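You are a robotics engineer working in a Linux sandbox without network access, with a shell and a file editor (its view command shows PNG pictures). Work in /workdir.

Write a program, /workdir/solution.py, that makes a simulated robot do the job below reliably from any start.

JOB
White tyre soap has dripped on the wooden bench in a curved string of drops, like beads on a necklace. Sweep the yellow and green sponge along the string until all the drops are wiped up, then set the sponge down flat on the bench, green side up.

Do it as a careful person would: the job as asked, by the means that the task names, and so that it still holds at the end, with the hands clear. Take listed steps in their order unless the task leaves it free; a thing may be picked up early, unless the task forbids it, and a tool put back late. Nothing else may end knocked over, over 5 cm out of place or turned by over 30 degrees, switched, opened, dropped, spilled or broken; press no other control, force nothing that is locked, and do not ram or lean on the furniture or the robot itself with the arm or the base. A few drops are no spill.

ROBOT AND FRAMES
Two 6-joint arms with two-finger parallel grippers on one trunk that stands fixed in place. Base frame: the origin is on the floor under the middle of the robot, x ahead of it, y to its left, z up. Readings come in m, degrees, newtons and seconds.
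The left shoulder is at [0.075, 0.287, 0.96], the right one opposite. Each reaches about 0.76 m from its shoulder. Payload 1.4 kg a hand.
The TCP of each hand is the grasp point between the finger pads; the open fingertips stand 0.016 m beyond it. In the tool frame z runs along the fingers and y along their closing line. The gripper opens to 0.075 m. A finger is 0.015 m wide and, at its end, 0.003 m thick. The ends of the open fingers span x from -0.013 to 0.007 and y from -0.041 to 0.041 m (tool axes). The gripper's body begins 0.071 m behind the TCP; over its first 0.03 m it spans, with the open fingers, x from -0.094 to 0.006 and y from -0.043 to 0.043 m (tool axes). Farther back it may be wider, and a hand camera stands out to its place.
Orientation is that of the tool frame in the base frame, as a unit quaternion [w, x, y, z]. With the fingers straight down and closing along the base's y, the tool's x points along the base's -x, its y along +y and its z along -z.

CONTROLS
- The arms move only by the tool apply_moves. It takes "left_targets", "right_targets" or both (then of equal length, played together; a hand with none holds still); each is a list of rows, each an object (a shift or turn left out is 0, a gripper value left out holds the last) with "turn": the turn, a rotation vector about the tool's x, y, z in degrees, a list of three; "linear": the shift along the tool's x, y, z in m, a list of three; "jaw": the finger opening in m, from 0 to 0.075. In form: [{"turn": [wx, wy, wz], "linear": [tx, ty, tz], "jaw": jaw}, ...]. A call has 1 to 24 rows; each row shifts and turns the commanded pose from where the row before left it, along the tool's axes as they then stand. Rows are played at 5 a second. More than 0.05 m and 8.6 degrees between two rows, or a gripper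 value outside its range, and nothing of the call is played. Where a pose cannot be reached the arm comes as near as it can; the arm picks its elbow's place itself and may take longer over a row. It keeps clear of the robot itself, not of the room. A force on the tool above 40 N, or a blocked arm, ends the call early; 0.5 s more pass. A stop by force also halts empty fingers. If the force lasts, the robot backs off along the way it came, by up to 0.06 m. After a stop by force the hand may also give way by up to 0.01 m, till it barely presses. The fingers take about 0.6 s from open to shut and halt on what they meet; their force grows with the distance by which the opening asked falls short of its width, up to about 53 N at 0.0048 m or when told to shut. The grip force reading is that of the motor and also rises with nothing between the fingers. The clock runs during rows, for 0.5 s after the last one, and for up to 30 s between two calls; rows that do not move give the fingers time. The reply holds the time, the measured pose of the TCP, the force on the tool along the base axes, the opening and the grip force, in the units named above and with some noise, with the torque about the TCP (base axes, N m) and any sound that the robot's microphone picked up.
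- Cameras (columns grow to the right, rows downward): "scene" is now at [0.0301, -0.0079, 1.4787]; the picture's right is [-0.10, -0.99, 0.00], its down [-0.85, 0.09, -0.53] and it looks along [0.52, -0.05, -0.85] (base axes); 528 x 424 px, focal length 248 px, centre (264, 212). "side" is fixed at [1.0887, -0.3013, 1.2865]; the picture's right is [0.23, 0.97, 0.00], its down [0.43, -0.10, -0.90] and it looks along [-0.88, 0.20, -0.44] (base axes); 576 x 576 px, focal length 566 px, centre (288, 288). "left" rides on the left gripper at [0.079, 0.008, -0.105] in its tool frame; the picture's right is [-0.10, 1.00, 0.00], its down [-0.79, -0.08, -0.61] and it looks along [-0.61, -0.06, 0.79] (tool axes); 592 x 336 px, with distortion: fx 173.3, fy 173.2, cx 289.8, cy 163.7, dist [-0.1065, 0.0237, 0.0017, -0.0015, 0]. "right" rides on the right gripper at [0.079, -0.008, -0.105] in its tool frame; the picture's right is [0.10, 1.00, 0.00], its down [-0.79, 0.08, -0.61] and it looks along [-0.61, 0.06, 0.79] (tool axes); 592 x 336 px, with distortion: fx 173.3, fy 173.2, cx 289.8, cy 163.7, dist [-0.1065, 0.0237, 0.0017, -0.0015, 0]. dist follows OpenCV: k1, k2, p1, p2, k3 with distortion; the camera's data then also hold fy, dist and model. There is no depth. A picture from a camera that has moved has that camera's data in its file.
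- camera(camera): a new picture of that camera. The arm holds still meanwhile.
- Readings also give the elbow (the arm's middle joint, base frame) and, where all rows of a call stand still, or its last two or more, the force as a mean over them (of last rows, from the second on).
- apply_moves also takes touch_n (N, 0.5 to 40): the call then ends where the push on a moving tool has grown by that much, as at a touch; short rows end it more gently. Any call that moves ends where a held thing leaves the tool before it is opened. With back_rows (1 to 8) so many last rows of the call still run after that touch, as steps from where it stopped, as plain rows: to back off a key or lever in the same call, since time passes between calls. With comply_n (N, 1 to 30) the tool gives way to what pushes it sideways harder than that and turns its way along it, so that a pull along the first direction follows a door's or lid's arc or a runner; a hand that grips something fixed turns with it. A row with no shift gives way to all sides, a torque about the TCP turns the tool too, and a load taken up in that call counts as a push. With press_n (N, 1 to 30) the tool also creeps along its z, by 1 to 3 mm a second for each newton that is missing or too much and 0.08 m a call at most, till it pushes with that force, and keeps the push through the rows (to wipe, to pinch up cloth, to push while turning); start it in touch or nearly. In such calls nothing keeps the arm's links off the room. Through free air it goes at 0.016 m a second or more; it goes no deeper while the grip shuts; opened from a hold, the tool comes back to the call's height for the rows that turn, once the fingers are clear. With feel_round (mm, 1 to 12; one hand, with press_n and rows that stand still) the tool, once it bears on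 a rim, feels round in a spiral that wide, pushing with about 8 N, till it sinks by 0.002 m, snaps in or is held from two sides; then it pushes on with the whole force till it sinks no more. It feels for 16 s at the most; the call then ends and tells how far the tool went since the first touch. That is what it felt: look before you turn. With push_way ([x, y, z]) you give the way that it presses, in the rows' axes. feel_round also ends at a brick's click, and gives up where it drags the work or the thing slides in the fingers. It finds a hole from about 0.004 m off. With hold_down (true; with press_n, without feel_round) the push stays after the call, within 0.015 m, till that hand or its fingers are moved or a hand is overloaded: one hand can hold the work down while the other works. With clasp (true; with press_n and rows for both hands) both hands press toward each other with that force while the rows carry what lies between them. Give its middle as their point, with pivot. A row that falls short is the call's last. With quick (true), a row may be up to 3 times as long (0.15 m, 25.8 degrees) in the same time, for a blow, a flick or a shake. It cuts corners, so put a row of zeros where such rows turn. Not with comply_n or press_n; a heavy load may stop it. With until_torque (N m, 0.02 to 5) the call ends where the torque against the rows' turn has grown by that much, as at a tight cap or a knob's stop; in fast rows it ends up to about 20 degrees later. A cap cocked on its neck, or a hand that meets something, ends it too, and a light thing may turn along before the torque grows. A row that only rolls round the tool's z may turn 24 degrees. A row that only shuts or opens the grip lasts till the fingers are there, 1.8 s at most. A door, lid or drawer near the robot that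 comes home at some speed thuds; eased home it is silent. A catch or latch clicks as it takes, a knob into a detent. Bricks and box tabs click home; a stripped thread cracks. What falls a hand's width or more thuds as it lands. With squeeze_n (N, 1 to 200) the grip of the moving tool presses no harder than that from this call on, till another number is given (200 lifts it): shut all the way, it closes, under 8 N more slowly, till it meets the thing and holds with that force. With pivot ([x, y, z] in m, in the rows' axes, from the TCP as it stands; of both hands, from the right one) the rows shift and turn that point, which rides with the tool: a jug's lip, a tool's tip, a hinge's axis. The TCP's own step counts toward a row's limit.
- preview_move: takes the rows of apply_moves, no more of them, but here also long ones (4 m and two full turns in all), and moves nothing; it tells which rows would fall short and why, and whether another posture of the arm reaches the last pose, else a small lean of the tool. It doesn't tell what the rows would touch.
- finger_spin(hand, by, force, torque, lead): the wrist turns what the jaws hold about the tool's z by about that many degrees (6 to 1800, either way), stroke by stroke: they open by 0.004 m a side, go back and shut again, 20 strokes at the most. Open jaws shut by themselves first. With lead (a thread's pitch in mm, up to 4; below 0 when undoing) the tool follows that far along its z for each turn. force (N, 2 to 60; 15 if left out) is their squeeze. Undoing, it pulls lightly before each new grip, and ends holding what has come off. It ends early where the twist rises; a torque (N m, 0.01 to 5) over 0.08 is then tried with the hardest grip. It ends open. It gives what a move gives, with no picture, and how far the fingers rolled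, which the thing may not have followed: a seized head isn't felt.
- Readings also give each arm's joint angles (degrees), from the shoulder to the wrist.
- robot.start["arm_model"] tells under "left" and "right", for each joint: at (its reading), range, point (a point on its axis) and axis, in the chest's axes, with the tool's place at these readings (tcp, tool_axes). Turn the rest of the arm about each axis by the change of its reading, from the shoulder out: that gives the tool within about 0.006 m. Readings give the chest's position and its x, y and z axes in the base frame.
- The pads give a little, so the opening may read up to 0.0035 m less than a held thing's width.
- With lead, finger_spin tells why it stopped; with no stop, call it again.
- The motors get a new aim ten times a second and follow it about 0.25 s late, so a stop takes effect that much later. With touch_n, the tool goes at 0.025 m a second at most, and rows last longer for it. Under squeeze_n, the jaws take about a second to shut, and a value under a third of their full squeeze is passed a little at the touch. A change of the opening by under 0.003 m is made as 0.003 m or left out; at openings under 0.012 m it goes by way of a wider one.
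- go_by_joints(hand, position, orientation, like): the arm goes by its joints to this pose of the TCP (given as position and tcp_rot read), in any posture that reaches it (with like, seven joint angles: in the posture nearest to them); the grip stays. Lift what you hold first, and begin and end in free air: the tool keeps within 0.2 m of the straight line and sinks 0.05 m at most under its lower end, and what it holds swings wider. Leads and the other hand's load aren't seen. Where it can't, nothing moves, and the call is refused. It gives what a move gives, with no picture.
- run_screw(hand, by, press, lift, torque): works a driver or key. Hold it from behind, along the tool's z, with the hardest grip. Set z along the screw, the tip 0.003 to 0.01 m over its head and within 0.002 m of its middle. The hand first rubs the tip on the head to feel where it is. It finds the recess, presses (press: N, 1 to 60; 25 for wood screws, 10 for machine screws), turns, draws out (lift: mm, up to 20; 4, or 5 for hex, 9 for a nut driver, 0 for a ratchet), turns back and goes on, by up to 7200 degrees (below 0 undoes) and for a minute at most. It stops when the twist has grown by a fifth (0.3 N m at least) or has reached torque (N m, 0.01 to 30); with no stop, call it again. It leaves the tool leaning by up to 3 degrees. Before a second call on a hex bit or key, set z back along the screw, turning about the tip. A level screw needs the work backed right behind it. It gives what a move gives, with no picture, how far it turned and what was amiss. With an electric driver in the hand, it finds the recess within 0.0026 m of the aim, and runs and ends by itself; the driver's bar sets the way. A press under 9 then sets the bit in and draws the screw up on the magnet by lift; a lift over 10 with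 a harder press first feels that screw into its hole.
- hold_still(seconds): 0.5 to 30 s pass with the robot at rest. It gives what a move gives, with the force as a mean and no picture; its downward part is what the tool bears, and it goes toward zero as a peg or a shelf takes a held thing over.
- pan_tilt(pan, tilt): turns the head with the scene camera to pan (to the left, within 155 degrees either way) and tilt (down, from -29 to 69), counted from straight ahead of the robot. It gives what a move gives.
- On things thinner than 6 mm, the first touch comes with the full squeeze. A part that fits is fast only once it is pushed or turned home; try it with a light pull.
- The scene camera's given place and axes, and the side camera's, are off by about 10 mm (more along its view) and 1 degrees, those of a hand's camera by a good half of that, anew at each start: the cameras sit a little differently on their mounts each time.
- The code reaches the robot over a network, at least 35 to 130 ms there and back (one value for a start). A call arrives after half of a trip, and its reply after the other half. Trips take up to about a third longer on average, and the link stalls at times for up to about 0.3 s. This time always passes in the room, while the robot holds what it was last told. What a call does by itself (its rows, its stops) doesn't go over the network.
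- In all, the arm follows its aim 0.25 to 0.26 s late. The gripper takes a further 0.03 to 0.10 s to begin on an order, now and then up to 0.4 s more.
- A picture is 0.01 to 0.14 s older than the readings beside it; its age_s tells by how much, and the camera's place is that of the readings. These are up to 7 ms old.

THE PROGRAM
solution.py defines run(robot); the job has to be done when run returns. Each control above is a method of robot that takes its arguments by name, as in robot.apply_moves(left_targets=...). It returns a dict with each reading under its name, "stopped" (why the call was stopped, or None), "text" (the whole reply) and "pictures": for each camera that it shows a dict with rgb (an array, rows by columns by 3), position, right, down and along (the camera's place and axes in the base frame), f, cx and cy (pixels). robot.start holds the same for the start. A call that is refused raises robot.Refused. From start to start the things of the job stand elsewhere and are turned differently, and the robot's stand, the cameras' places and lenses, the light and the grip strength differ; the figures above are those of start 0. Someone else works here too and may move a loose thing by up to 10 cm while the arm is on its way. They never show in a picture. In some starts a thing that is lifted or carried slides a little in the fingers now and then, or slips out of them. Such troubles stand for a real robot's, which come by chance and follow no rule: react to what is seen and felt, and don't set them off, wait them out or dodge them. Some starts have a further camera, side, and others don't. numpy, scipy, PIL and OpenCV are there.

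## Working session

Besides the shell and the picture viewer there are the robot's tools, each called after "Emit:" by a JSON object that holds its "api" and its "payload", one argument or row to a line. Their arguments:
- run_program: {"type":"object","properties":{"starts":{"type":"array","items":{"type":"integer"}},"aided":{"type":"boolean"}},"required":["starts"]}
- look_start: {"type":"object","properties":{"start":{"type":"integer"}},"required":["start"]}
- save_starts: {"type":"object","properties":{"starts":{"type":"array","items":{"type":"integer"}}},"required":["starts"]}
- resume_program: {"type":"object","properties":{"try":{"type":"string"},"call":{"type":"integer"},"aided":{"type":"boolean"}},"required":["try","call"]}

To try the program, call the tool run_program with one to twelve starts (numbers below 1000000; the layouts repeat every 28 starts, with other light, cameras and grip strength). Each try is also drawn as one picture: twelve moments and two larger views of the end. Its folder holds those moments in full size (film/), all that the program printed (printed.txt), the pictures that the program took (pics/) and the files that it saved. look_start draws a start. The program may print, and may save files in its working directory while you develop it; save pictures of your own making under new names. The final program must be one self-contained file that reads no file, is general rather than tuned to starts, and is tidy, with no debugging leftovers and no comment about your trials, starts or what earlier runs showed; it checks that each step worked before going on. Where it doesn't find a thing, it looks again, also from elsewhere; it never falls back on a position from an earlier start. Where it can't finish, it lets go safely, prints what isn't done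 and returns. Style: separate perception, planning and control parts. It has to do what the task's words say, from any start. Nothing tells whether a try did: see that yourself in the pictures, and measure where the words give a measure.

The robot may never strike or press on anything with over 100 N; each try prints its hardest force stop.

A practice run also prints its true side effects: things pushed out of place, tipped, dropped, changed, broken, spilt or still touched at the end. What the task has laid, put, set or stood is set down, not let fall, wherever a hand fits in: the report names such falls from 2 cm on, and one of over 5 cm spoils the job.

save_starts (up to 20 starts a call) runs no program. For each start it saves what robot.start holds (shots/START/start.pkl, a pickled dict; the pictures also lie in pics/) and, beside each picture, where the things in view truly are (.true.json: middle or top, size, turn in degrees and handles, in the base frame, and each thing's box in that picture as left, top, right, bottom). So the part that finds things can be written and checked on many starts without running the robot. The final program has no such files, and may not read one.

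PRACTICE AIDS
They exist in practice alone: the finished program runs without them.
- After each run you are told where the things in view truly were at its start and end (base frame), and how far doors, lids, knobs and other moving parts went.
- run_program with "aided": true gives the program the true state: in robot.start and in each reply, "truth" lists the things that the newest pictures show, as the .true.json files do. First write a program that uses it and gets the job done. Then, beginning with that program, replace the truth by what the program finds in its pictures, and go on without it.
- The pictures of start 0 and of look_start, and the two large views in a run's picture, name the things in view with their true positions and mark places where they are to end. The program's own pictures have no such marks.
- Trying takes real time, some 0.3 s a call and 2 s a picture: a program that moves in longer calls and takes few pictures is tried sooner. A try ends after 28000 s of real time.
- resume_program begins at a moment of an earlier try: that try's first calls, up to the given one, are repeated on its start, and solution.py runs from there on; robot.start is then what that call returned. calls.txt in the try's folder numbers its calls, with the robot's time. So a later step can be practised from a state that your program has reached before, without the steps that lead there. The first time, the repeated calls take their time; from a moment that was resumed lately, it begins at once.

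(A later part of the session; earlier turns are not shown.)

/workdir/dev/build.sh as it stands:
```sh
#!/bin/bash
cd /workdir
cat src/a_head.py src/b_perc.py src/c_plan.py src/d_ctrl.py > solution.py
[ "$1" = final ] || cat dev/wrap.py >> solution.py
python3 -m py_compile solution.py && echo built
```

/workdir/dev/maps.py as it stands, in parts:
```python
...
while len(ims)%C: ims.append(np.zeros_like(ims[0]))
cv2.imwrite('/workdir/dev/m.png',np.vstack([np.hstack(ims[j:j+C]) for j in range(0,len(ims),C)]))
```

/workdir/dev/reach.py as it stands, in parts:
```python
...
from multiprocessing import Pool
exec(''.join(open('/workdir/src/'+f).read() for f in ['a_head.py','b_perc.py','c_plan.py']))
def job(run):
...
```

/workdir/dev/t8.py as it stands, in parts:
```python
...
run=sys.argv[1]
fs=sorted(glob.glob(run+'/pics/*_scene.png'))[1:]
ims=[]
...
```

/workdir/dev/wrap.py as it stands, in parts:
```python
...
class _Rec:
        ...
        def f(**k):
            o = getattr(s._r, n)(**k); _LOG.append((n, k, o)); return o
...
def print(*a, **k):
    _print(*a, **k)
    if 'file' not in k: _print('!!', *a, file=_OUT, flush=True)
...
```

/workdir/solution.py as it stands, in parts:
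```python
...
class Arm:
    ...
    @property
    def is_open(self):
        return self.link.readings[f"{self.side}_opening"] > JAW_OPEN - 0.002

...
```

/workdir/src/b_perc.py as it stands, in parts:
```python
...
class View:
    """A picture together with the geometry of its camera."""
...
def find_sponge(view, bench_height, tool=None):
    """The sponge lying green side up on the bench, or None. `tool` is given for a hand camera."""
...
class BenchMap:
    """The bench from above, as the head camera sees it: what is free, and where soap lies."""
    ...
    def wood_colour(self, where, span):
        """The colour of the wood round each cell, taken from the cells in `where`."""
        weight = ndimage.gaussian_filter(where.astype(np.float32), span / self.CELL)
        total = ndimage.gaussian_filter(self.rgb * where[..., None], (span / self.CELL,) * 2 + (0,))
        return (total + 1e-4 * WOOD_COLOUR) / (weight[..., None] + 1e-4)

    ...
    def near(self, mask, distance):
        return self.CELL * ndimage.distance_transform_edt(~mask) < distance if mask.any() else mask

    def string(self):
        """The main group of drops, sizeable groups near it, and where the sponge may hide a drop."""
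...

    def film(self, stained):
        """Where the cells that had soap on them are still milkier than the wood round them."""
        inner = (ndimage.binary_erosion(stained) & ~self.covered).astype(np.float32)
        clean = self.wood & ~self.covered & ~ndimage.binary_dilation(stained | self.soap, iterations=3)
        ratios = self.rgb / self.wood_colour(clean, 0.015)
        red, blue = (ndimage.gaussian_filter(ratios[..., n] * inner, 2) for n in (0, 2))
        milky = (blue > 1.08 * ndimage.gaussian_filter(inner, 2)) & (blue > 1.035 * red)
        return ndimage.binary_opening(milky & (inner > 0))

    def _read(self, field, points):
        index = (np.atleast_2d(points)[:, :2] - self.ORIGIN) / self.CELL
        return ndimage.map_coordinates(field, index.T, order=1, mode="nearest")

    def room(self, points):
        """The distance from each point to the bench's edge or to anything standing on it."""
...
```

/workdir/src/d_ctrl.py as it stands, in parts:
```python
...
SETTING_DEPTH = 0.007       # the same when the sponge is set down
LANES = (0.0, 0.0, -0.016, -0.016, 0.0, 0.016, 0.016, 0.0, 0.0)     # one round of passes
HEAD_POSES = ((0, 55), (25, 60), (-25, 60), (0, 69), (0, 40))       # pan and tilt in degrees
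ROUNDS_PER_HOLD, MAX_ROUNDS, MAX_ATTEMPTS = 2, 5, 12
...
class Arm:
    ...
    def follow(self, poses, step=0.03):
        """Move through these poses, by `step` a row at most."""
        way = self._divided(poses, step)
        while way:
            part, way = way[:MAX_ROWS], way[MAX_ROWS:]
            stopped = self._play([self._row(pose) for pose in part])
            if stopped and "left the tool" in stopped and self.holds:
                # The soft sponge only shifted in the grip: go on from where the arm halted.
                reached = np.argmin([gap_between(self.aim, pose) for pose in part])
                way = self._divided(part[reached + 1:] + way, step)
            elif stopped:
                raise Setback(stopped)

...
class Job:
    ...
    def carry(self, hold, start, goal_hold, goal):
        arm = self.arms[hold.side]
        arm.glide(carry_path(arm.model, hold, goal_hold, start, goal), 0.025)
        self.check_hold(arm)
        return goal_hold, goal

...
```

Emit:
{"api": "run_program", "payload": {
  "starts": [113,114,115,116,117,118,119,120,121]
}}

```text
start 113: the program ran to its end; ended at 103 s after 48 calls; force stops 0; side effects: none; picture: runs/013_start113/film.png
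truly, at the start (base frame, m): sponge middle [0.567, -0.088, 0.816]; new inner tube valve middle [0.674, -0.19, 0.836], turned -90.0 degrees; red valve tool middle [0.71, 0.199, 0.806], turned -70.0 degrees
truly, at the end (base frame, m): sponge middle [0.581, 0.324, 0.816]; left bench drawer middle [0.538, 0.42, 0.685], slid to 0.0 (shut 0.0, open 0.33); right bench drawer middle [0.538, -0.62, 0.685], slid to 0.0 (shut 0.0, open 0.33)
truly, parts that move: left bench drawer slides from 0 (shut) to 330 (open) mm: 0 at the start, 0 to 0 on the way, 0 at the end; thirteenth length of the rear tyre bead turns from 0 (shut) to 85 (open) degrees: -0 at the start, -0 to -0 on the way, -0 at the end; right bench drawer slides from 0 (shut) to 330 (open) mm: 0 at the start, 0 to 0 on the way, 0 at the end; fifteenth length of the rear tyre bead turns from 0 (shut) to 85 (open) degrees: -0 at the start, -0 to -0 on the way, -0 at the end; fourteenth length of the rear tyre bead turns from 0 (shut) to 85 (open) degrees: -0 at the start, -0 to -0 on the way, -0 at the end; sixteenth length of the rear tyre bead turns from 0 (shut) to 85 (open) degrees: -0 at the start, -0 to -0 on the way, -0 at the end; twelfth length of the rear tyre bead turns from 0 (shut) to 85 (open) degrees: -0 at the start, -0 to -0 on the way, -0 at the end; first length of the rear tyre bead turns from 0 (shut) to 85 (open) degrees: -0 at the start, -0 to -0 on the way, -0 at the end
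FAULT E 322
Done: the drops are wiped up, and the sponge lies flat, green side up.

start 114: the program ran to its end; ended at 120 s after 50 calls; force stops 0; side effects: none; picture: runs/013_start114/film.png
truly, at the start (base frame, m): sponge middle [0.499, -0.069, 0.816]; new inner tube valve middle [0.624, -0.24, 0.836], turned -90.0 degrees; red valve tool middle [0.66, 0.149, 0.806], turned -70.0 degrees; left bench drawer middle [0.488, 0.37, 0.685], slid to 0.0 (shut 0.0, open 0.33)
truly, at the end (base frame, m): sponge middle [0.463, -0.195, 0.816]; left bench drawer middle [0.488, 0.37, 0.685], slid to 0.0 (shut 0.0, open 0.33); thirteenth length of the rear tyre bead middle [0.667, 0.404, 0.898], turned to -0.0 degrees (shut 0.0, open 85.0); twelfth length of the rear tyre bead middle [0.667, 0.495, 0.898], turned to -0.0 degrees (shut 0.0, open 85.0); new inner tube valve middle [0.624, -0.24, 0.836], turned -90.0 degrees; right bench drawer middle [0.488, -0.67, 0.685], slid to 0.0 (shut 0.0, open 0.33); fourteenth length of the rear tyre bead middle [0.702, 0.321, 0.898], turned to -0.0 degrees (shut 0.0, open 85.0)
truly, parts that move: left bench drawer slides from 0 (shut) to 330 (open) mm: 0 at the start, 0 to 0 on the way, 0 at the end; thirteenth length of the rear tyre bead turns from 0 (shut) to 85 (open) degrees: -0 at the start, -0 to -0 on the way, -0 at the end; twelfth length of the rear tyre bead turns from 0 (shut) to 85 (open) degrees: -0 at the start, -0 to -0 on the way, -0 at the end; right bench drawer slides from 0 (shut) to 330 (open) mm: 0 at the start, 0 to 0 on the way, 0 at the end; fifteenth length of the rear tyre bead turns from 0 (shut) to 85 (open) degrees: -0 at the start, -0 to -0 on the way, -0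 at the end; fourteenth length of the rear tyre bead turns from 0 (shut) to 85 (open) degrees: -0 at the start, -0 to -0 on the way, -0 at the end; sixteenth length of the rear tyre bead turns from 0 (shut) to 85 (open) degrees: -0 at the start, -0 to -0 on the way, -0 at the end
FAULT E 128
Done: the drops are wiped up, and the sponge lies flat, green side up.

start 115: the program ran to its end; ended at 135 s after 65 calls; force stops 0; side effects: none; picture: runs/013_start115/film.png
truly, at the start (base frame, m): sponge middle [0.436, -0.143, 0.816]; new inner tube valve middle [0.674, -0.24, 0.836], turned -90.0 degrees; red valve tool middle [0.71, 0.149, 0.806], turned -70.0 degrees
truly, at the end (base frame, m): sponge middle [0.54, 0.29, 0.816]; left bench drawer middle [0.538, 0.37, 0.685], slid to 0.0 (shut 0.0, open 0.33); thirteenth length of the rear tyre bead middle [0.717, 0.404, 0.898], turned to -0.0 degrees (shut 0.0, open 85.0); twelfth length of the rear tyre bead middle [0.717, 0.495, 0.898], turned to -0.0 degrees (shut 0.0, open 85.0)
truly, parts that move: left bench drawer slides from 0 (shut) to 330 (open) mm: 0 at the start, 0 to 0 on the way, 0 at the end; thirteenth length of the rear tyre bead turns from 0 (shut) to 85 (open) degrees: -0 at the start, -0 to -0 on the way, -0 at the end; twelfth length of the rear tyre bead turns from 0 (shut) to 85 (open) degrees: -0 at the start, -0 to -0 on the way, -0 at the end; fourteenth length of the rear tyre bead turns from 0 (shut) to 85 (open) degrees: -0 at the start, -0 to -0 on the way, -0 at the end; fifteenth length of the rear tyre bead turns from 0 (shut) to 85 (open) degrees: -0 at the start, -0 to -0 on the way, -0 at the end; sixteenth length of the rear tyre bead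 turns from 0 (shut) to 85 (open) degrees: -0 at the start, -0 to -0 on the way, -0 at the end; eleventh length of the rear tyre bead turns from 0 (shut) to 85 (open) degrees: -0 at the start, -0 to -0 on the way, -0 at the end
FAULT C 358
Setback: the sponge is not in the grip.
Done: the drops are wiped up, and the sponge lies flat, green side up.

start 116: the program ran to its end; ended at 98 s after 46 calls; force stops 0; side effects: none; picture: runs/013_start116/film.png
truly, at the start (base frame, m): sponge middle [0.554, -0.028, 0.816]; new inner tube valve middle [0.674, -0.14, 0.836], turned -90.0 degrees; red valve tool middle [0.71, 0.249, 0.806], turned -70.0 degrees
truly, at the end (base frame, m): sponge middle [0.537, 0.361, 0.816]; left bench drawer middle [0.538, 0.47, 0.685], slid to 0.0 (shut 0.0, open 0.33); right bench drawer middle [0.538, -0.57, 0.685], slid to 0.0 (shut 0.0, open 0.33)
truly, parts that move: left bench drawer slides from 0 (shut) to 330 (open) mm: 0 at the start, 0 to 0 on the way, 0 at the end; right bench drawer slides from 0 (shut) to 330 (open) mm: 0 at the start, 0 to 0 on the way, 0 at the end; fourteenth length of the rear tyre bead turns from 0 (shut) to 85 (open) degrees: -0 at the start, -0 to -0 on the way, -0 at the end; fifteenth length of the rear tyre bead turns from 0 (shut) to 85 (open) degrees: -0 at the start, -0 to -0 on the way, -0 at the end; thirteenth length of the rear tyre bead turns from 0 (shut) to 85 (open) degrees: -0 at the start, -0 to -0 on the way, -0 at the end; sixteenth length of the rear tyre bead turns from 0 (shut) to 85 (open) degrees: -0 at the start, -0 to -0 on the way, -0 at the end; twelfth length of the rear tyre bead turns from 0 (shut) to 85 (open) degrees: -0 at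 the start, -0 to -0 on the way, -0 at the end; eleventh length of the rear tyre bead turns from 0 (shut) to 85 (open) degrees: -0 at the start, -0 to -0 on the way, -0 at the end
FAULT E 261
Done: the drops are wiped up, and the sponge lies flat, green side up.

start 117: the program ran to its end; ended at 112 s after 49 calls; force stops 0; side effects: none; picture: runs/013_start117/film.png
truly, at the start (base frame, m): sponge middle [0.432, -0.281, 0.816]; new inner tube valve middle [0.674, -0.24, 0.836], turned -90.0 degrees
truly, at the end (base frame, m): sponge middle [0.533, -0.154, 0.816]; left bench drawer middle [0.538, 0.37, 0.685], slid to 0.0 (shut 0.0, open 0.33)
truly, parts that move: left bench drawer slides from 0 (shut) to 330 (open) mm: 0 at the start, 0 to 0 on the way, 0 at the end; right bench drawer slides from 0 (shut) to 330 (open) mm: 0 at the start, 0 to 0 on the way, 0 at the end; fourteenth length of the rear tyre bead turns from 0 (shut) to 85 (open) degrees: -0 at the start, -0 to -0 on the way, -0 at the end; fifteenth length of the rear tyre bead turns from 0 (shut) to 85 (open) degrees: -0 at the start, -0 to -0 on the way, -0 at the end; thirteenth length of the rear tyre bead turns from 0 (shut) to 85 (open) degrees: -0 at the start, -0 to -0 on the way, -0 at the end; twelfth length of the rear tyre bead turns from 0 (shut) to 85 (open) degrees: -0 at the start, -0 to -0 on the way, -0 at the end; sixteenth length of the rear tyre bead turns from 0 (shut) to 85 (open) degrees: -0 at the start, -0 to -0 on the way, -0 at the end
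FAULT E 97
Done: the drops are wiped up, and the sponge lies flat, green side up.

start 118: the program ran to its end; ended at 123 s after 67 calls; force stops 0; side effects: none; picture: runs/013_start118/film.png
truly, at the start (base frame, m): sponge middle [0.482, -0.139, 0.816]; right bench drawer middle [0.488, -0.57, 0.685], slid to 0.0 (shut 0.0, open 0.33); red valve tool middle [0.66, 0.249, 0.806], turned -70.0 degrees; new inner tube valve middle [0.624, -0.14, 0.836], turned -90.0 degrees
truly, at the end (base frame, m): sponge middle [0.508, 0.441, 0.816]; left bench drawer middle [0.488, 0.47, 0.685], slid to 0.0 (shut 0.0, open 0.33); right bench drawer middle [0.488, -0.57, 0.685], slid to 0.0 (shut 0.0, open 0.33); thirteenth length of the rear tyre bead middle [0.667, 0.504, 0.898], turned to -0.0 degrees (shut 0.0, open 85.0); twelfth length of the rear tyre bead middle [0.667, 0.595, 0.898], turned to -0.0 degrees (shut 0.0, open 85.0); fourteenth length of the rear tyre bead middle [0.702, 0.421, 0.898], turned to -0.0 degrees (shut 0.0, open 85.0)
truly, parts that move: right bench drawer slides from 0 (shut) to 330 (open) mm: 0 at the start, 0 to 0 on the way, 0 at the end; left bench drawer slides from 0 (shut) to 330 (open) mm: 0 at the start, 0 to 0 on the way, 0 at the end; thirteenth length of the rear tyre bead turns from 0 (shut) to 85 (open) degrees: -0 at the start, -0 to -0 on the way, -0 at the end; twelfth length of the rear tyre bead turns from 0 (shut) to 85 (open) degrees: -0 at the start, -0 to -0 on the way, -0 at the end; fourteenth length of the rear tyre bead turns from 0 (shut) to 85 (open) degrees: -0 at the start, -0 to -0 on the way, -0 at the end; fifteenth length of the rear tyre bead turns from 0 (shut)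 to 85 (open) degrees: -0 at the start, -0 to -0 on the way, -0 at the end; sixteenth length of the rear tyre bead turns from 0 (shut) to 85 (open) degrees: -0 at the start, -0 to -0 on the way, -0 at the end; eleventh length of the rear tyre bead turns from 0 (shut) to 85 (open) degrees: -0 at the start, -0 to -0 on the way, -0 at the end
FAULT E 75
Done: the drops are wiped up, and the sponge lies flat, green side up.

start 119: the program ran to its end; ended at 91 s after 46 calls; force stops 0; side effects: none; picture: runs/013_start119/film.png
truly, at the start (base frame, m): sponge middle [0.562, -0.078, 0.816]; right bench drawer middle [0.538, -0.62, 0.685], slid to 0.0 (shut 0.0, open 0.33); red valve tool middle [0.71, 0.199, 0.806], turned -70.0 degrees
truly, at the end (base frame, m): sponge middle [0.519, 0.384, 0.816]; left bench drawer middle [0.538, 0.42, 0.685], slid to 0.0 (shut 0.0, open 0.33); right bench drawer middle [0.538, -0.62, 0.685], slid to 0.0 (shut 0.0, open 0.33); thirteenth length of the rear tyre bead middle [0.717, 0.454, 0.898], turned to -0.0 degrees (shut 0.0, open 85.0)
truly, parts that move: right bench drawer slides from 0 (shut) to 330 (open) mm: 0 at the start, 0 to 0 on the way, 0 at the end; left bench drawer slides from 0 (shut) to 330 (open) mm: 0 at the start, 0 to 0 on the way, 0 at the end; thirteenth length of the rear tyre bead turns from 0 (shut) to 85 (open) degrees: -0 at the start, -0 to -0 on the way, -0 at the end; fifteenth length of the rear tyre bead turns from 0 (shut) to 85 (open) degrees: -0 at the start, -0 to -0 on the way, -0 at the end; fourteenth length of the rear tyre bead turns from 0 (shut) to 85 (open) degrees: -0 at the start, -0 to -0 on the way, -0 at the end; twelfth length of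 the rear tyre bead turns from 0 (shut) to 85 (open) degrees: -0 at the start, -0 to -0 on the way, -0 at the end; sixteenth length of the rear tyre bead turns from 0 (shut) to 85 (open) degrees: -0 at the start, -0 to -0 on the way, -0 at the end; eleventh length of the rear tyre bead turns from 0 (shut) to 85 (open) degrees: -0 at the start, -0 to -0 on the way, -0 at the end
FAULT E 129
Done: the drops are wiped up, and the sponge lies flat, green side up.

start 120: the program ran to its end; ended at 199 s after 70 calls; force stops 0; side effects: none; picture: runs/013_start120/film.png
truly, at the start (base frame, m): sponge middle [0.575, -0.013, 0.816]
truly, at the end (base frame, m): sponge middle [0.492, 0.301, 0.816]; left bench drawer middle [0.538, 0.42, 0.685], slid to 0.0 (shut 0.0, open 0.33); right bench drawer middle [0.538, -0.62, 0.685], slid to 0.0 (shut 0.0, open 0.33); thirteenth length of the rear tyre bead middle [0.717, 0.455, 0.898], turned to -0.0 degrees (shut 0.0, open 85.0)
truly, parts that move: left bench drawer slides from 0 (shut) to 330 (open) mm: 0 at the start, 0 to 0 on the way, 0 at the end; thirteenth length of the rear tyre bead turns from 0 (shut) to 85 (open) degrees: -0 at the start, -0 to -0 on the way, -0 at the end; right bench drawer slides from 0 (shut) to 330 (open) mm: 0 at the start, 0 to 0 on the way, 0 at the end; fifteenth length of the rear tyre bead turns from 0 (shut) to 85 (open) degrees: -0 at the start, -0 to -0 on the way, -0 at the end; fourteenth length of the rear tyre bead turns from 0 (shut) to 85 (open) degrees: -0 at the start, -0 to -0 on the way, -0 at the end; sixteenth length of the rear tyre bead turns from 0 (shut) to 85 (open) degrees: -0 at the start, -0 to -0 on the way, -0 at the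 end; twelfth length of the rear tyre bead turns from 0 (shut) to 85 (open) degrees: -0 at the start, -0 to -0 on the way, -0 at the end; eleventh length of the rear tyre bead turns from 0 (shut) to 85 (open) degrees: -0 at the start, -0 to -0 on the way, -0 at the end
FAULT E 233
Done: the drops are wiped up, and the sponge lies flat, green side up.

start 121: the program ran to its end; ended at 122 s after 65 calls; force stops 0; side effects: none; picture: runs/013_start121/film.png
truly, at the start (base frame, m): sponge middle [0.535, -0.128, 0.816]; new inner tube valve middle [0.674, -0.24, 0.836], turned -90.0 degrees
truly, at the end (base frame, m): sponge middle [0.536, 0.366, 0.816]; left bench drawer middle [0.538, 0.37, 0.685], slid to 0.0 (shut 0.0, open 0.33); thirteenth length of the rear tyre bead middle [0.717, 0.404, 0.898], turned to -0.0 degrees (shut 0.0, open 85.0)
truly, parts that move: left bench drawer slides from 0 (shut) to 330 (open) mm: 0 at the start, 0 to 0 on the way, 0 at the end; thirteenth length of the rear tyre bead turns from 0 (shut) to 85 (open) degrees: -0 at the start, -0 to -0 on the way, -0 at the end; fifteenth length of the rear tyre bead turns from 0 (shut) to 85 (open) degrees: -0 at the start, -0 to -0 on the way, -0 at the end; fourteenth length of the rear tyre bead turns from 0 (shut) to 85 (open) degrees: -0 at the start, -0 to -0 on the way, -0 at the end; sixteenth length of the rear tyre bead turns from 0 (shut) to 85 (open) degrees: -0 at the start, -0 to -0 on the way, -0 at the end; twelfth length of the rear tyre bead turns from 0 (shut) to 85 (open) degrees: -0 at the start, -0 to -0 on the way, -0 at the end; eleventh length of the rear tyre bead turns from 0 (shut) to 85 (open) degrees: -0 at the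 start, -0 to -0 on the way, -0 at the end; tenth length of the rear tyre bead turns from 0 (shut) to 85 (open) degrees: -0 at the start, -0 to -0 on the way, -0 at the end
FAULT E 99
Done: the drops are wiped up, and the sponge lies flat, green side up.
```

```bash
cd /workdir && cat > dev/film.py <<'EOF'
# enhanced residual picture of the last scene picture round the string: blue ratio 0.95..1.15
import sys,pickle,glob,json,numpy as np
from PIL import Image
exec(''.join(open('/workdir/src/'+f).read() for f in ['a_head.py','b_perc.py','c_plan.py']))
ims=[]
def load(f):
    p=json.load(open(f[:-4]+'.json')); p=p.get('camera',p) if isinstance(p.get('camera'),dict) else p
    p['rgb']=np.array(Image.open(f).convert('RGB')); return p
for run in sys.argv[1:]:
    F=sorted(glob.glob(run+'/pics/*_scene.png'))[1:]
    v=View(load(F[0])); b=BenchMap(v,0.8,find_sponge(v,0.8)); st=b.string()&b.soap
    c=np.argwhere(st).mean(0).astype(int)
    v=View(load(F[-1])); e=BenchMap(v,0.8,find_sponge(v,0.8))
    clean=e.wood&~e.covered&~ndimage.binary_dilation(st,iterations=3)
    r=e.rgb/e.wood_colour(clean,0.015)
    q=ndimage.gaussian_filter(r[...,2]/r[...,0],1.0)
    inner=ndimage.binary_erosion(st)
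    Z=4; sl=np.s_[c[0]-22:c[0]+22,c[1]-45:c[1]+45]
    a=cv2.resize(np.clip(e.rgb[sl],0,255).astype(np.uint8)[...,::-1],None,fx=Z,fy=Z,interpolation=cv2.INTER_CUBIC)
    g=cv2.resize(cv2.applyColorMap(np.clip((q[sl]-0.97)/0.12*255,0,255).astype(np.uint8),cv2.COLORMAP_VIRIDIS),None,fx=Z,fy=Z)
    cs,_=cv2.findContours(cv2.resize(st[sl].astype(np.uint8),None,fx=Z,fy=Z,interpolation=0),1,1); cv2.drawContours(g,cs,-1,(0,0,255),1)
    im=np.hstack([a[::-1,::-1],g[::-1,::-1]]).copy()
    cv2.putText(im,run.split('start')[-1],(3,16),0,0.6,(0,255,255),2); ims.append(im)
    print(run,'blue',r[...,2][inner].mean().round(3),'b/r mean',q[inner].mean().round(3),'max',q[inner].max().round(3),'soap',int((e.soap&e.near(st,0.06)).sum()))
C=2
while len(ims)%C: ims.append(np.zeros_like(ims[0]))
cv2.imwrite('/workdir/dev/m.png',np.vstack([np.hstack(ims[j:j+C]) for j in range(0,len(ims),C)]))
EOF
python3 dev/film.py runs/013_start* runs/012_start110; grep -h "film" runs/013_start120/trace.txt
```

```text
runs/013_start113 blue 1.008 b/r mean 0.999 max 1.067 soap 0
runs/013_start114 blue 1.003 b/r mean 0.997 max 1.029 soap 0
runs/013_start115 blue 1.006 b/r mean 0.997 max 1.013 soap 0
runs/013_start116 blue 1.007 b/r mean 0.999 max 1.027 soap 0
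runs/013_start117 blue 1.013 b/r mean 1.0 max 1.03 soap 0
runs/013_start118 blue 1.005 b/r mean 0.998 max 1.027 soap 0
runs/013_start119 blue 1.006 b/r mean 0.998 max 1.018 soap 0
runs/013_start120 blue 1.006 b/r mean 0.999 max 1.028 soap 0
runs/013_start121 blue 1.007 b/r mean 1.0 max 1.024 soap 0
runs/012_start110 blue 1.002 b/r mean 0.998 max 1.023 soap 0
  >> [4] film: 538 cells
  >> [39] film: 51 cells
  >> [61] film: 0 cells
  >> [70] film: 0 cells/workdir/dev/film.py:16: RuntimeWarning: invalid value encountered in divide
  q=ndimage.gaussian_filter(r[...,2]/r[...,0],1.0)
```

View /workdir/dev/m.png

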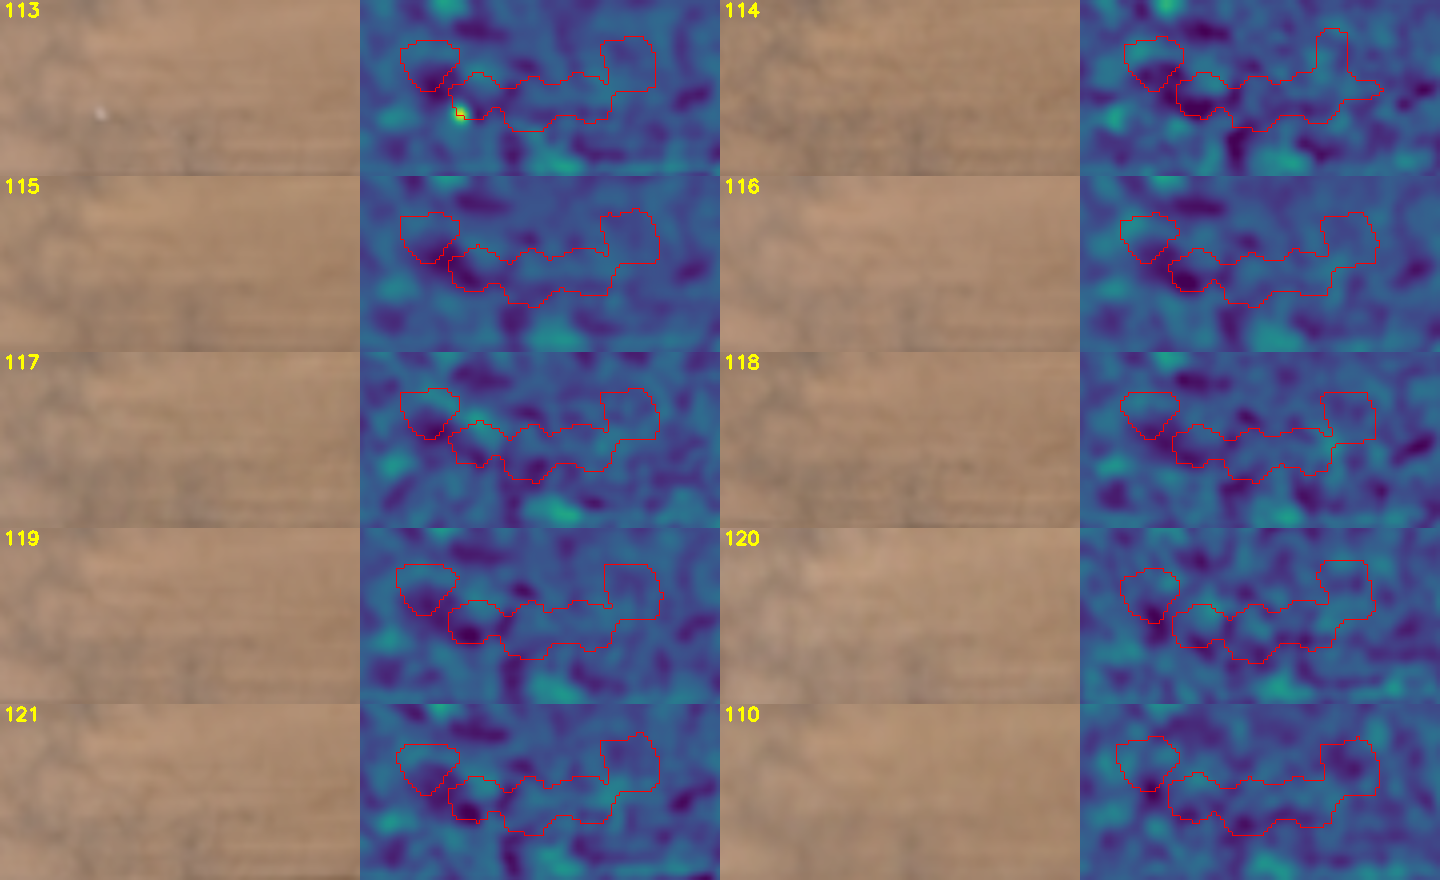

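```bash
cd /workdir && cat > dev/speck.py <<'EOF'
import sys,pickle,glob,numpy as np,warnings
warnings.simplefilter('ignore')
exec(''.join(open('/workdir/src/'+f).read() for f in ['a_head.py','b_perc.py','c_plan.py']))
rows=[]
for run in sys.argv[1:]:
    L=pickle.load(open(run+'/log.pkl','rb'))
    P=[o['pictures']['scene'] for n,k,o in L if n=='camera' and k['camera']=='scene']
    v=View(P[0]); b=BenchMap(v,0.8,find_sponge(v,0.8)); st=b.string()
    for j,p in enumerate(P[-2:]):
        v=View(p); e=BenchMap(v,0.8,find_sponge(v,0.8) if j else None)
        clean=e.wood&~e.covered&~ndimage.binary_dilation(st|e.soap,iterations=3)
        r=e.rgb/e.wood_colour(clean,0.015)
        m=ndimage.binary_dilation(st)&~e.covered
        red,blue=(ndimage.gaussian_filter(r[...,n],0.7) for n in (0,2))
        sc=np.minimum((blue-1)/0.15,(blue/red-1)/0.06)
        rows.append((sc[m].max(),run[5:],j,blue[m].max(),(blue/red)[m].max(), int(e.film(st).sum())))
for r in sorted(rows)[::-1][:14]: print(*[round(float(x),3) if not isinstance(x,str) else x for x in r])
print(len(rows), np.median([r[0] for r in rows]))
EOF
python3 dev/speck.py runs/009_* runs/010_* runs/012_* runs/013_*
```

```text
1.966 013_start113 0.0 1.295 1.12 0.0
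1.722 013_start113 1.0 1.258 1.107 0.0
0.535 013_start120 0.0 1.116 1.033 0.0
0.49 013_start118 1.0 1.075 1.03 0.0
0.452 010_start46 0.0 1.078 1.037 0.0
0.45 009_start16 1.0 1.085 1.034 0.0
0.436 012_start105 1.0 1.068 1.031 0.0
0.434 013_start121 1.0 1.078 1.026 0.0
0.408 010_start56 0.0 1.095 1.031 0.0
0.396 013_start120 1.0 1.1 1.032 0.0
0.394 009_start4 0.0 1.074 1.037 0.0
0.391 013_start117 1.0 1.097 1.036 0.0
0.387 012_start101 1.0 1.085 1.03 0.0
0.381 009_start16 0.0 1.066 1.029 0.0
86 0.3118060246581622
```

```bash
cd /workdir && python3 - <<'EOF'
p='src/b_perc.py'; s=open(p).read()
old=s[s.index('    def film(self'):s.index('    def _read(self')]
new='''    def film(self, stained):
        """Where soap has left a broad haze or a speck: patches milkier than the wood round them."""
        clean = self.wood & ~self.covered & ~ndimage.binary_dilation(stained | self.soap, iterations=3)
        ratios = self.rgb / self.wood_colour(clean, 0.015)

        def milky(where, blur, brighter, bluer):
            weight = (where & ~self.covered).astype(np.float32)
            red, blue = (ndimage.gaussian_filter(ratios[..., n] * weight, blur) for n in (0, 2))
            return (weight > 0) & (blue > brighter * ndimage.gaussian_filter(weight, blur)) & (blue > bluer * red)

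        haze = ndimage.binary_opening(milky(ndimage.binary_erosion(stained), 2.0, 1.08, 1.035))
        return haze | milky(ndimage.binary_dilation(stained), 0.7, 1.15, 1.06)

'''
s=s.replace(old,new); open(p,'w').write(s)
EOF
python3 dev/speck.py runs/009_* runs/010_* runs/012_* runs/013_* | head -5
dev/build.sh final; awk 'length>118{print FILENAME": "FNR": "length}' solution.py; python3 -m pyflakes solution.py 2>&1 | head; python3 - <<'EOF'
import re,ast
s=open('/workdir/solution.py').read(); t=ast.parse(s)
names=set()
for n in ast.walk(t):
    if isinstance(n,(ast.FunctionDef,ast.ClassDef)): names.add(n.name)
    if isinstance(n,ast.Name) and isinstance(n.ctx,ast.Store): names.add(n.id)
    if isinstance(n,ast.Attribute) and isinstance(n.ctx,ast.Store): names.add(n.attr)
    if isinstance(n,ast.arg): names.add(n.arg)
print([n for n in names if len(re.findall(r'\b'+n+r'\b',s))<2])
print(len(s.splitlines()), 'open(' in s.replace('is_open(',''), 'truth' in s)
EOF
sed -n '/^class Job/,$p' solution.py
```

```text
1.966 013_start113 0.0 1.295 1.12 8.0
1.722 013_start113 1.0 1.258 1.107 8.0
0.535 013_start120 0.0 1.116 1.033 0.0
0.49 013_start118 1.0 1.075 1.03 0.0
0.452 010_start46 0.0 1.078 1.037 0.0
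built
python3.13: No module named pyflakes
[]
1035 False False
class Job:
    """The steps of the job, and what is known of its state."""

    def __init__(self, robot):
        self.link = Link(robot)
        self.arms = {side: Arm(self.link, side) for side in SIDES}
        self.offset = np.zeros(3)       # from the head camera's places to the arms'
        self.bench = self.string = None
        self.stained = np.zeros(BenchMap.SHAPE, bool)       # wherever soap has been seen
        self.lanes, self.rounds = [], 0     # the passes still due, and the rounds begun
        self.wiped = self.laid = False
        self.full_grip = 0.0            # the grip force just after the grasp

    def run(self):
        for _ in range(MAX_ATTEMPTS):
            try:
                sponge = self.survey()
                if self.laid and not self.lanes:
                    break
                self.work(sponge)
            except Setback as setback:
                print(f"Setback: {setback}.")
                self.let_go()
        self.report()

    def work(self, seen):
        """Take the sponge, do the wiping that is due if this hold can, and set the sponge down."""
        planner, hold, base = self.take(seen)
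        if self.lanes and planner.sweeps_with(hold):
            hold, base = self.wipe(planner, hold, base)
        elif self.lanes:
            hold, base = self.carry(hold, base, *planner.handover(hold, base))
        self.set_down(hold, base)

    def report(self):
        if not self.wiped:
            print("Not done: the drops are not all wiped up.")
        if not self.laid:
            print("Not done: the sponge is not set down flat, green side up.")
        if self.wiped and self.laid:
            print("Done: the drops are wiped up, and the sponge lies flat, green side up.")

    # Looking

    def park(self, arm):
        """Take a hand out of the head camera's way, to where its own camera sees the bench."""
        pose = np.array([0.28, 0.44 * SIDES[arm.side], BENCH_HEIGHT + 0.20]), attitude(0.0, np.radians(15))
        if np.linalg.norm(arm.position - pose[0]) > 0.03:
            arm.rise(BENCH_HEIGHT + 0.11)
            arm.travel(pose)

    def survey(self):
        """Map the bench and find the sponge, from one viewpoint after another."""
        for arm in self.arms.values():
            self.park(arm)
        for pan, tilt in HEAD_POSES:
            self.link.call("pan_tilt", pan=pan, tilt=tilt)
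            view = View(self.link.picture("scene"))
            sponge = find_sponge(view, BENCH_HEIGHT)
            for arm in self.arms.values():
                sponge = sponge or find_sponge(arm.view(), BENCH_HEIGHT, arm.reading)
            self.bench = BenchMap(view, BENCH_HEIGHT, sponge)
            if sponge is not None and (self.stained.any() or self.bench.soap.any()):
                self.note_soap(self.bench)
                return sponge
        self.laid = False
        raise Setback("the sponge is not in sight" if sponge is None else "the drops are not in sight")

    def note_soap(self, bench):
        """Add the soap in view to the string and call for a round of passes; returns where soap is left."""
        drops = bench.soap & bench.near(self.stained, 0.06) if self.stained.any() else bench.string()
        self.stained |= drops
        self.string = SoapString(bench.cells[self.stained], BENCH_HEIGHT)
        left = drops | bench.film(self.stained)
        self.wiped = not self.lanes and not left.any()
        if left.any() and not self.lanes and self.rounds < MAX_ROUNDS:
            self.lanes, self.rounds = list(LANES), self.rounds + 1
        return bench.cells[left]

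    def planner(self):
        return Planner({side: arm.model for side, arm in self.arms.items()}, self.bench, self.string, self.offset)

    def calibrate(self, arm):
        """Move the parked hand about till its camera sees the fingertips against bare wood."""
        position, rotation = arm.aim
        for shift in (0.0, 0.04, -0.04, 0.08, -0.08):
            if arm.camera_shift is None:
                if shift:
                    arm.travel((position + [shift, 0.0, -0.03], rotation))
                arm.view()

    def look_closely(self, arm, expected, tolerance):
        """The sponge as the hand camera finds it, provided that it has not been moved."""
        sponge = find_sponge(arm.view(), expected.base[2], arm.reading)
        if sponge is None:
            raise Setback("the hand camera does not see the sponge")
        if (np.linalg.norm((sponge.base - expected.base)[:2]) > tolerance
                or abs(wrapped(sponge.yaw - expected.yaw, np.pi)) > np.radians(15)):
            raise Setback("the sponge is no longer where it was")
        arm.model.tilt = sponge.tilt
        return sponge

    # Handling the sponge

    def approach(self, seen):
        """Bring a hand over the sponge that the survey saw; returns the sponge and the hold."""
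        sponge = replace(seen, base=seen.base + self.offset)
        hold = self.planner().grasp(sponge)
        for _ in range(3):
            arm = self.arms[hold.side]
            for other in self.arms.values():
                if other is not arm:
                    self.park(other)
            if arm.camera_shift is None:
                self.park(arm)
                self.calibrate(arm)
            arm.travel(far_look(arm.model, hold, sponge.base))
            sponge = self.look_closely(arm, replace(seen, base=np.append(seen.base[:2], sponge.base[2])), 0.05)
            self.offset = sponge.base - seen.base
            before, hold = hold, self.planner().grasp(sponge, hold)
            if hold.resembles(before):
                return sponge, hold
        raise Setback("no grasp holds up on a closer look")

    def take(self, seen):
        """Grasp the sponge; returns the planner, the hold and the sponge's base."""
        sponge, hold = self.approach(seen)
        arm, lead = self.arms[hold.side], 0.0
        for _ in range(5):
            position, rotation = hold.pose(sponge.base, NEAR_LOOK)
            arm.glide([(position + 0.7 * lead, rotation)], 0.012)
            sponge = self.look_closely(arm, sponge, 0.02)
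            hold = replace(hold, yaw=hold.yaw + wrapped(sponge.yaw - hold.yaw, np.pi))
            across = heading(hold.yaw + np.pi / 2)
            lead = arm.lead(across)
            if abs((hold.pose(sponge.base, NEAR_LOOK)[0] - arm.position) @ across) < 0.003:
                break
        self.offset = sponge.base - seen.base
        position, rotation = hold.pose(sponge.base)
        self.laid = False
        arm.glide([(position + lead, rotation)], 0.006)
        arm.lower(position[2])
        if not lies_in_place(arm.view(), sponge, arm.reading):
            raise Setback("the sponge is not between the fingers")
        arm.set_jaw(JAW_HOLD)
        self.full_grip = arm.grip
        self.check_hold(arm)
        return self.planner(), hold, sponge.base

    def check_hold(self, arm):
        if not arm.holds:
            raise Setback("the sponge is not in the grip")
        if arm.grip < self.full_grip / 2:
            raise Setback("the grip on the sponge has weakened")

    def carry(self, hold, start, goal_hold, goal):
        arm = self.arms[hold.side]
        arm.glide(carry_path(arm.model, hold, goal_hold, start, goal), 0.025)
        self.check_hold(arm)
        return goal_hold, goal

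    def wipe(self, planner, hold, base):
        """Sweep, move aside and look; where soap is left, sweep again nearer to it."""
        sweeping, bias = planner.sweeps_with(hold), 0.0
        for _ in range(ROUNDS_PER_HOLD):
            hold, base = self.sweep(hold, base, sweeping, bias)
            hold, base = self.carry(hold, base, *planner.resting_place(hold, base[2]))
            left = self.note_soap(BenchMap(View(self.link.picture("scene")), BENCH_HEIGHT))
            if not self.lanes:
                break
            bias += self.string.aside(left)
        return hold, base

    def sweep(self, hold, start, sweeping, bias):
        """Rub the sponge to and fro along the string, ending on the arm's own side."""
        arm, across = self.arms[hold.side], self.string.across
        path = self.string.path + self.offset
        if (SIDES[hold.side] > 0) != (len(self.lanes) % 2 == 1):
            path = path[::-1]
        self.carry(hold, start, sweeping, path[0])
        depth, lead = PRESS_DEPTH + 0.003 * (self.rounds - 1), 0.0
        while self.lanes:
            shift = (bias + self.lanes[0]) * across + lead
            arm.follow([arm.model.drawn_in(sweeping.pose(base + shift, -depth)) for base in path], 0.014)
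            self.check_hold(arm)
            lead, path, self.lanes = arm.lead(across), path[::-1], self.lanes[1:]
        return sweeping, path[0]

    def set_down(self, hold, base):
        """Press the sponge lightly on the bench, let go, and see that it lies flat."""
        arm = self.arms[hold.side]
        arm.follow([arm.model.drawn_in(hold.pose(base, -SETTING_DEPTH))], 0.006)
        self.check_hold(arm)
        sponge = find_sponge(self.release(arm), base[2], arm.reading)
        if sponge is None or np.linalg.norm(turn_between(arm.model.tilt, sponge.tilt)) > np.radians(10):
            raise Setback("the sponge is not seen to lie flat")
        self.laid = True

    def release(self, arm):
        """Open the hand and leave the sponge behind; returns the hand camera's view from above.

        The fingers slide out along its sides, since they can snag it when they rise beside it.
        """
        arm.set_jaw(JAW_OPEN)
        position, rotation = arm.aim
        back = heading(np.arctan2(rotation[1, 0], rotation[0, 0]))
        for way in (back, -back, back):
            position = arm.model.drawn_in((position + WITHDRAWAL * way, rotation))[0]
            arm.follow([(position + 0.012 * UP, rotation)], 0.012)
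            arm.rise(position[2] + 0.06)
            view = arm.view()
            if not hangs_on_finger(view, arm.reading):
                return view
            arm.follow([(position, rotation)], 0.008)
        raise Setback("the sponge clings to a finger")

    def let_go(self):
        """Put down whatever a hand near the bench may hold, where it is, and park the hands."""
        for arm in self.arms.values():
            try:
                position, rotation = arm.aim
                height = (position + rotation @ FINGERTIPS)[2] - BENCH_HEIGHT - self.offset[2]
                if arm.holds:
                    arm.follow([(position - (height - TIP_HEIGHT + SETTING_DEPTH) * UP, rotation)], 0.006)
                if not arm.is_open or height < SPONGE_HEIGHT:
                    self.release(arm)
                self.park(arm)
            except Setback as setback:
                print(f"Setback while letting go: {setback}.")


def run(robot):
    Job(robot).run()
```

```bash
cd /workdir && python3 - <<'EOF'
p='src/d_ctrl.py'; s=open(p).read()
def rep(a,b):
    global s
    assert s.count(a)==1,a
    s=s.replace(a,b)
rep("# The soft sponge only shifted in the grip: go on from where the arm halted.","# The grip force shows that the sponge is still held: go on from where the arm halted.")
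rep('''        self.offset = np.zeros(3)       # from the head camera's places to the arms'
        self.bench = self.string = None
        self.stained = np.zeros(BenchMap.SHAPE, bool)       # wherever soap has been seen
        self.lanes, self.rounds = [], 0     # the passes still due, and the rounds begun
        self.wiped = self.laid = False
        self.full_grip = 0.0            # the grip force just after the grasp
''','''        self.bench = self.string = None
        self.wiped = self.laid = False
        self.offset = np.zeros(3)                       # from the head camera's places to the arms'
        self.stained = np.zeros(BenchMap.SHAPE, bool)   # wherever soap has been seen
        self.lanes, self.rounds = [], 0                 # the passes still due, and the rounds begun
        self.full_grip = 0.0                            # the grip force just after the grasp
''')
rep('''LANES = (0.0, 0.0, -0.016, -0.016, 0.0, 0.016, 0.016, 0.0, 0.0)     # one round of passes
''','''LANES = (0.0, 0.0, -0.016, -0.016, 0.0, 0.016, 0.016, 0.0, 0.0)     # a round of passes, beside the centre line
''')
rep('''    def run(self):
        for _ in range(MAX_ATTEMPTS):''','''    def run(self):
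        """Look and act in turn, until a look shows that nothing is left to do."""
        for _ in range(MAX_ATTEMPTS):''')
rep('''    def carry(self, hold, start, goal_hold, goal):
''','''    def carry(self, hold, start, goal_hold, goal):
        """Take the held sponge to another place; returns the hold and the base that it then has."""
''')
open(p,'w').write(s)
EOF
dev/build.sh final; awk 'length>118{print FILENAME": "FNR": "length}' solution.py; tail -5 solution.py; md5sum solution.py
```

```text
built
                print(f"Setback while letting go: {setback}.")


def run(robot):
    Job(robot).run()
d6997bdcb2046ada4f470200f1d58beb  solution.py
```

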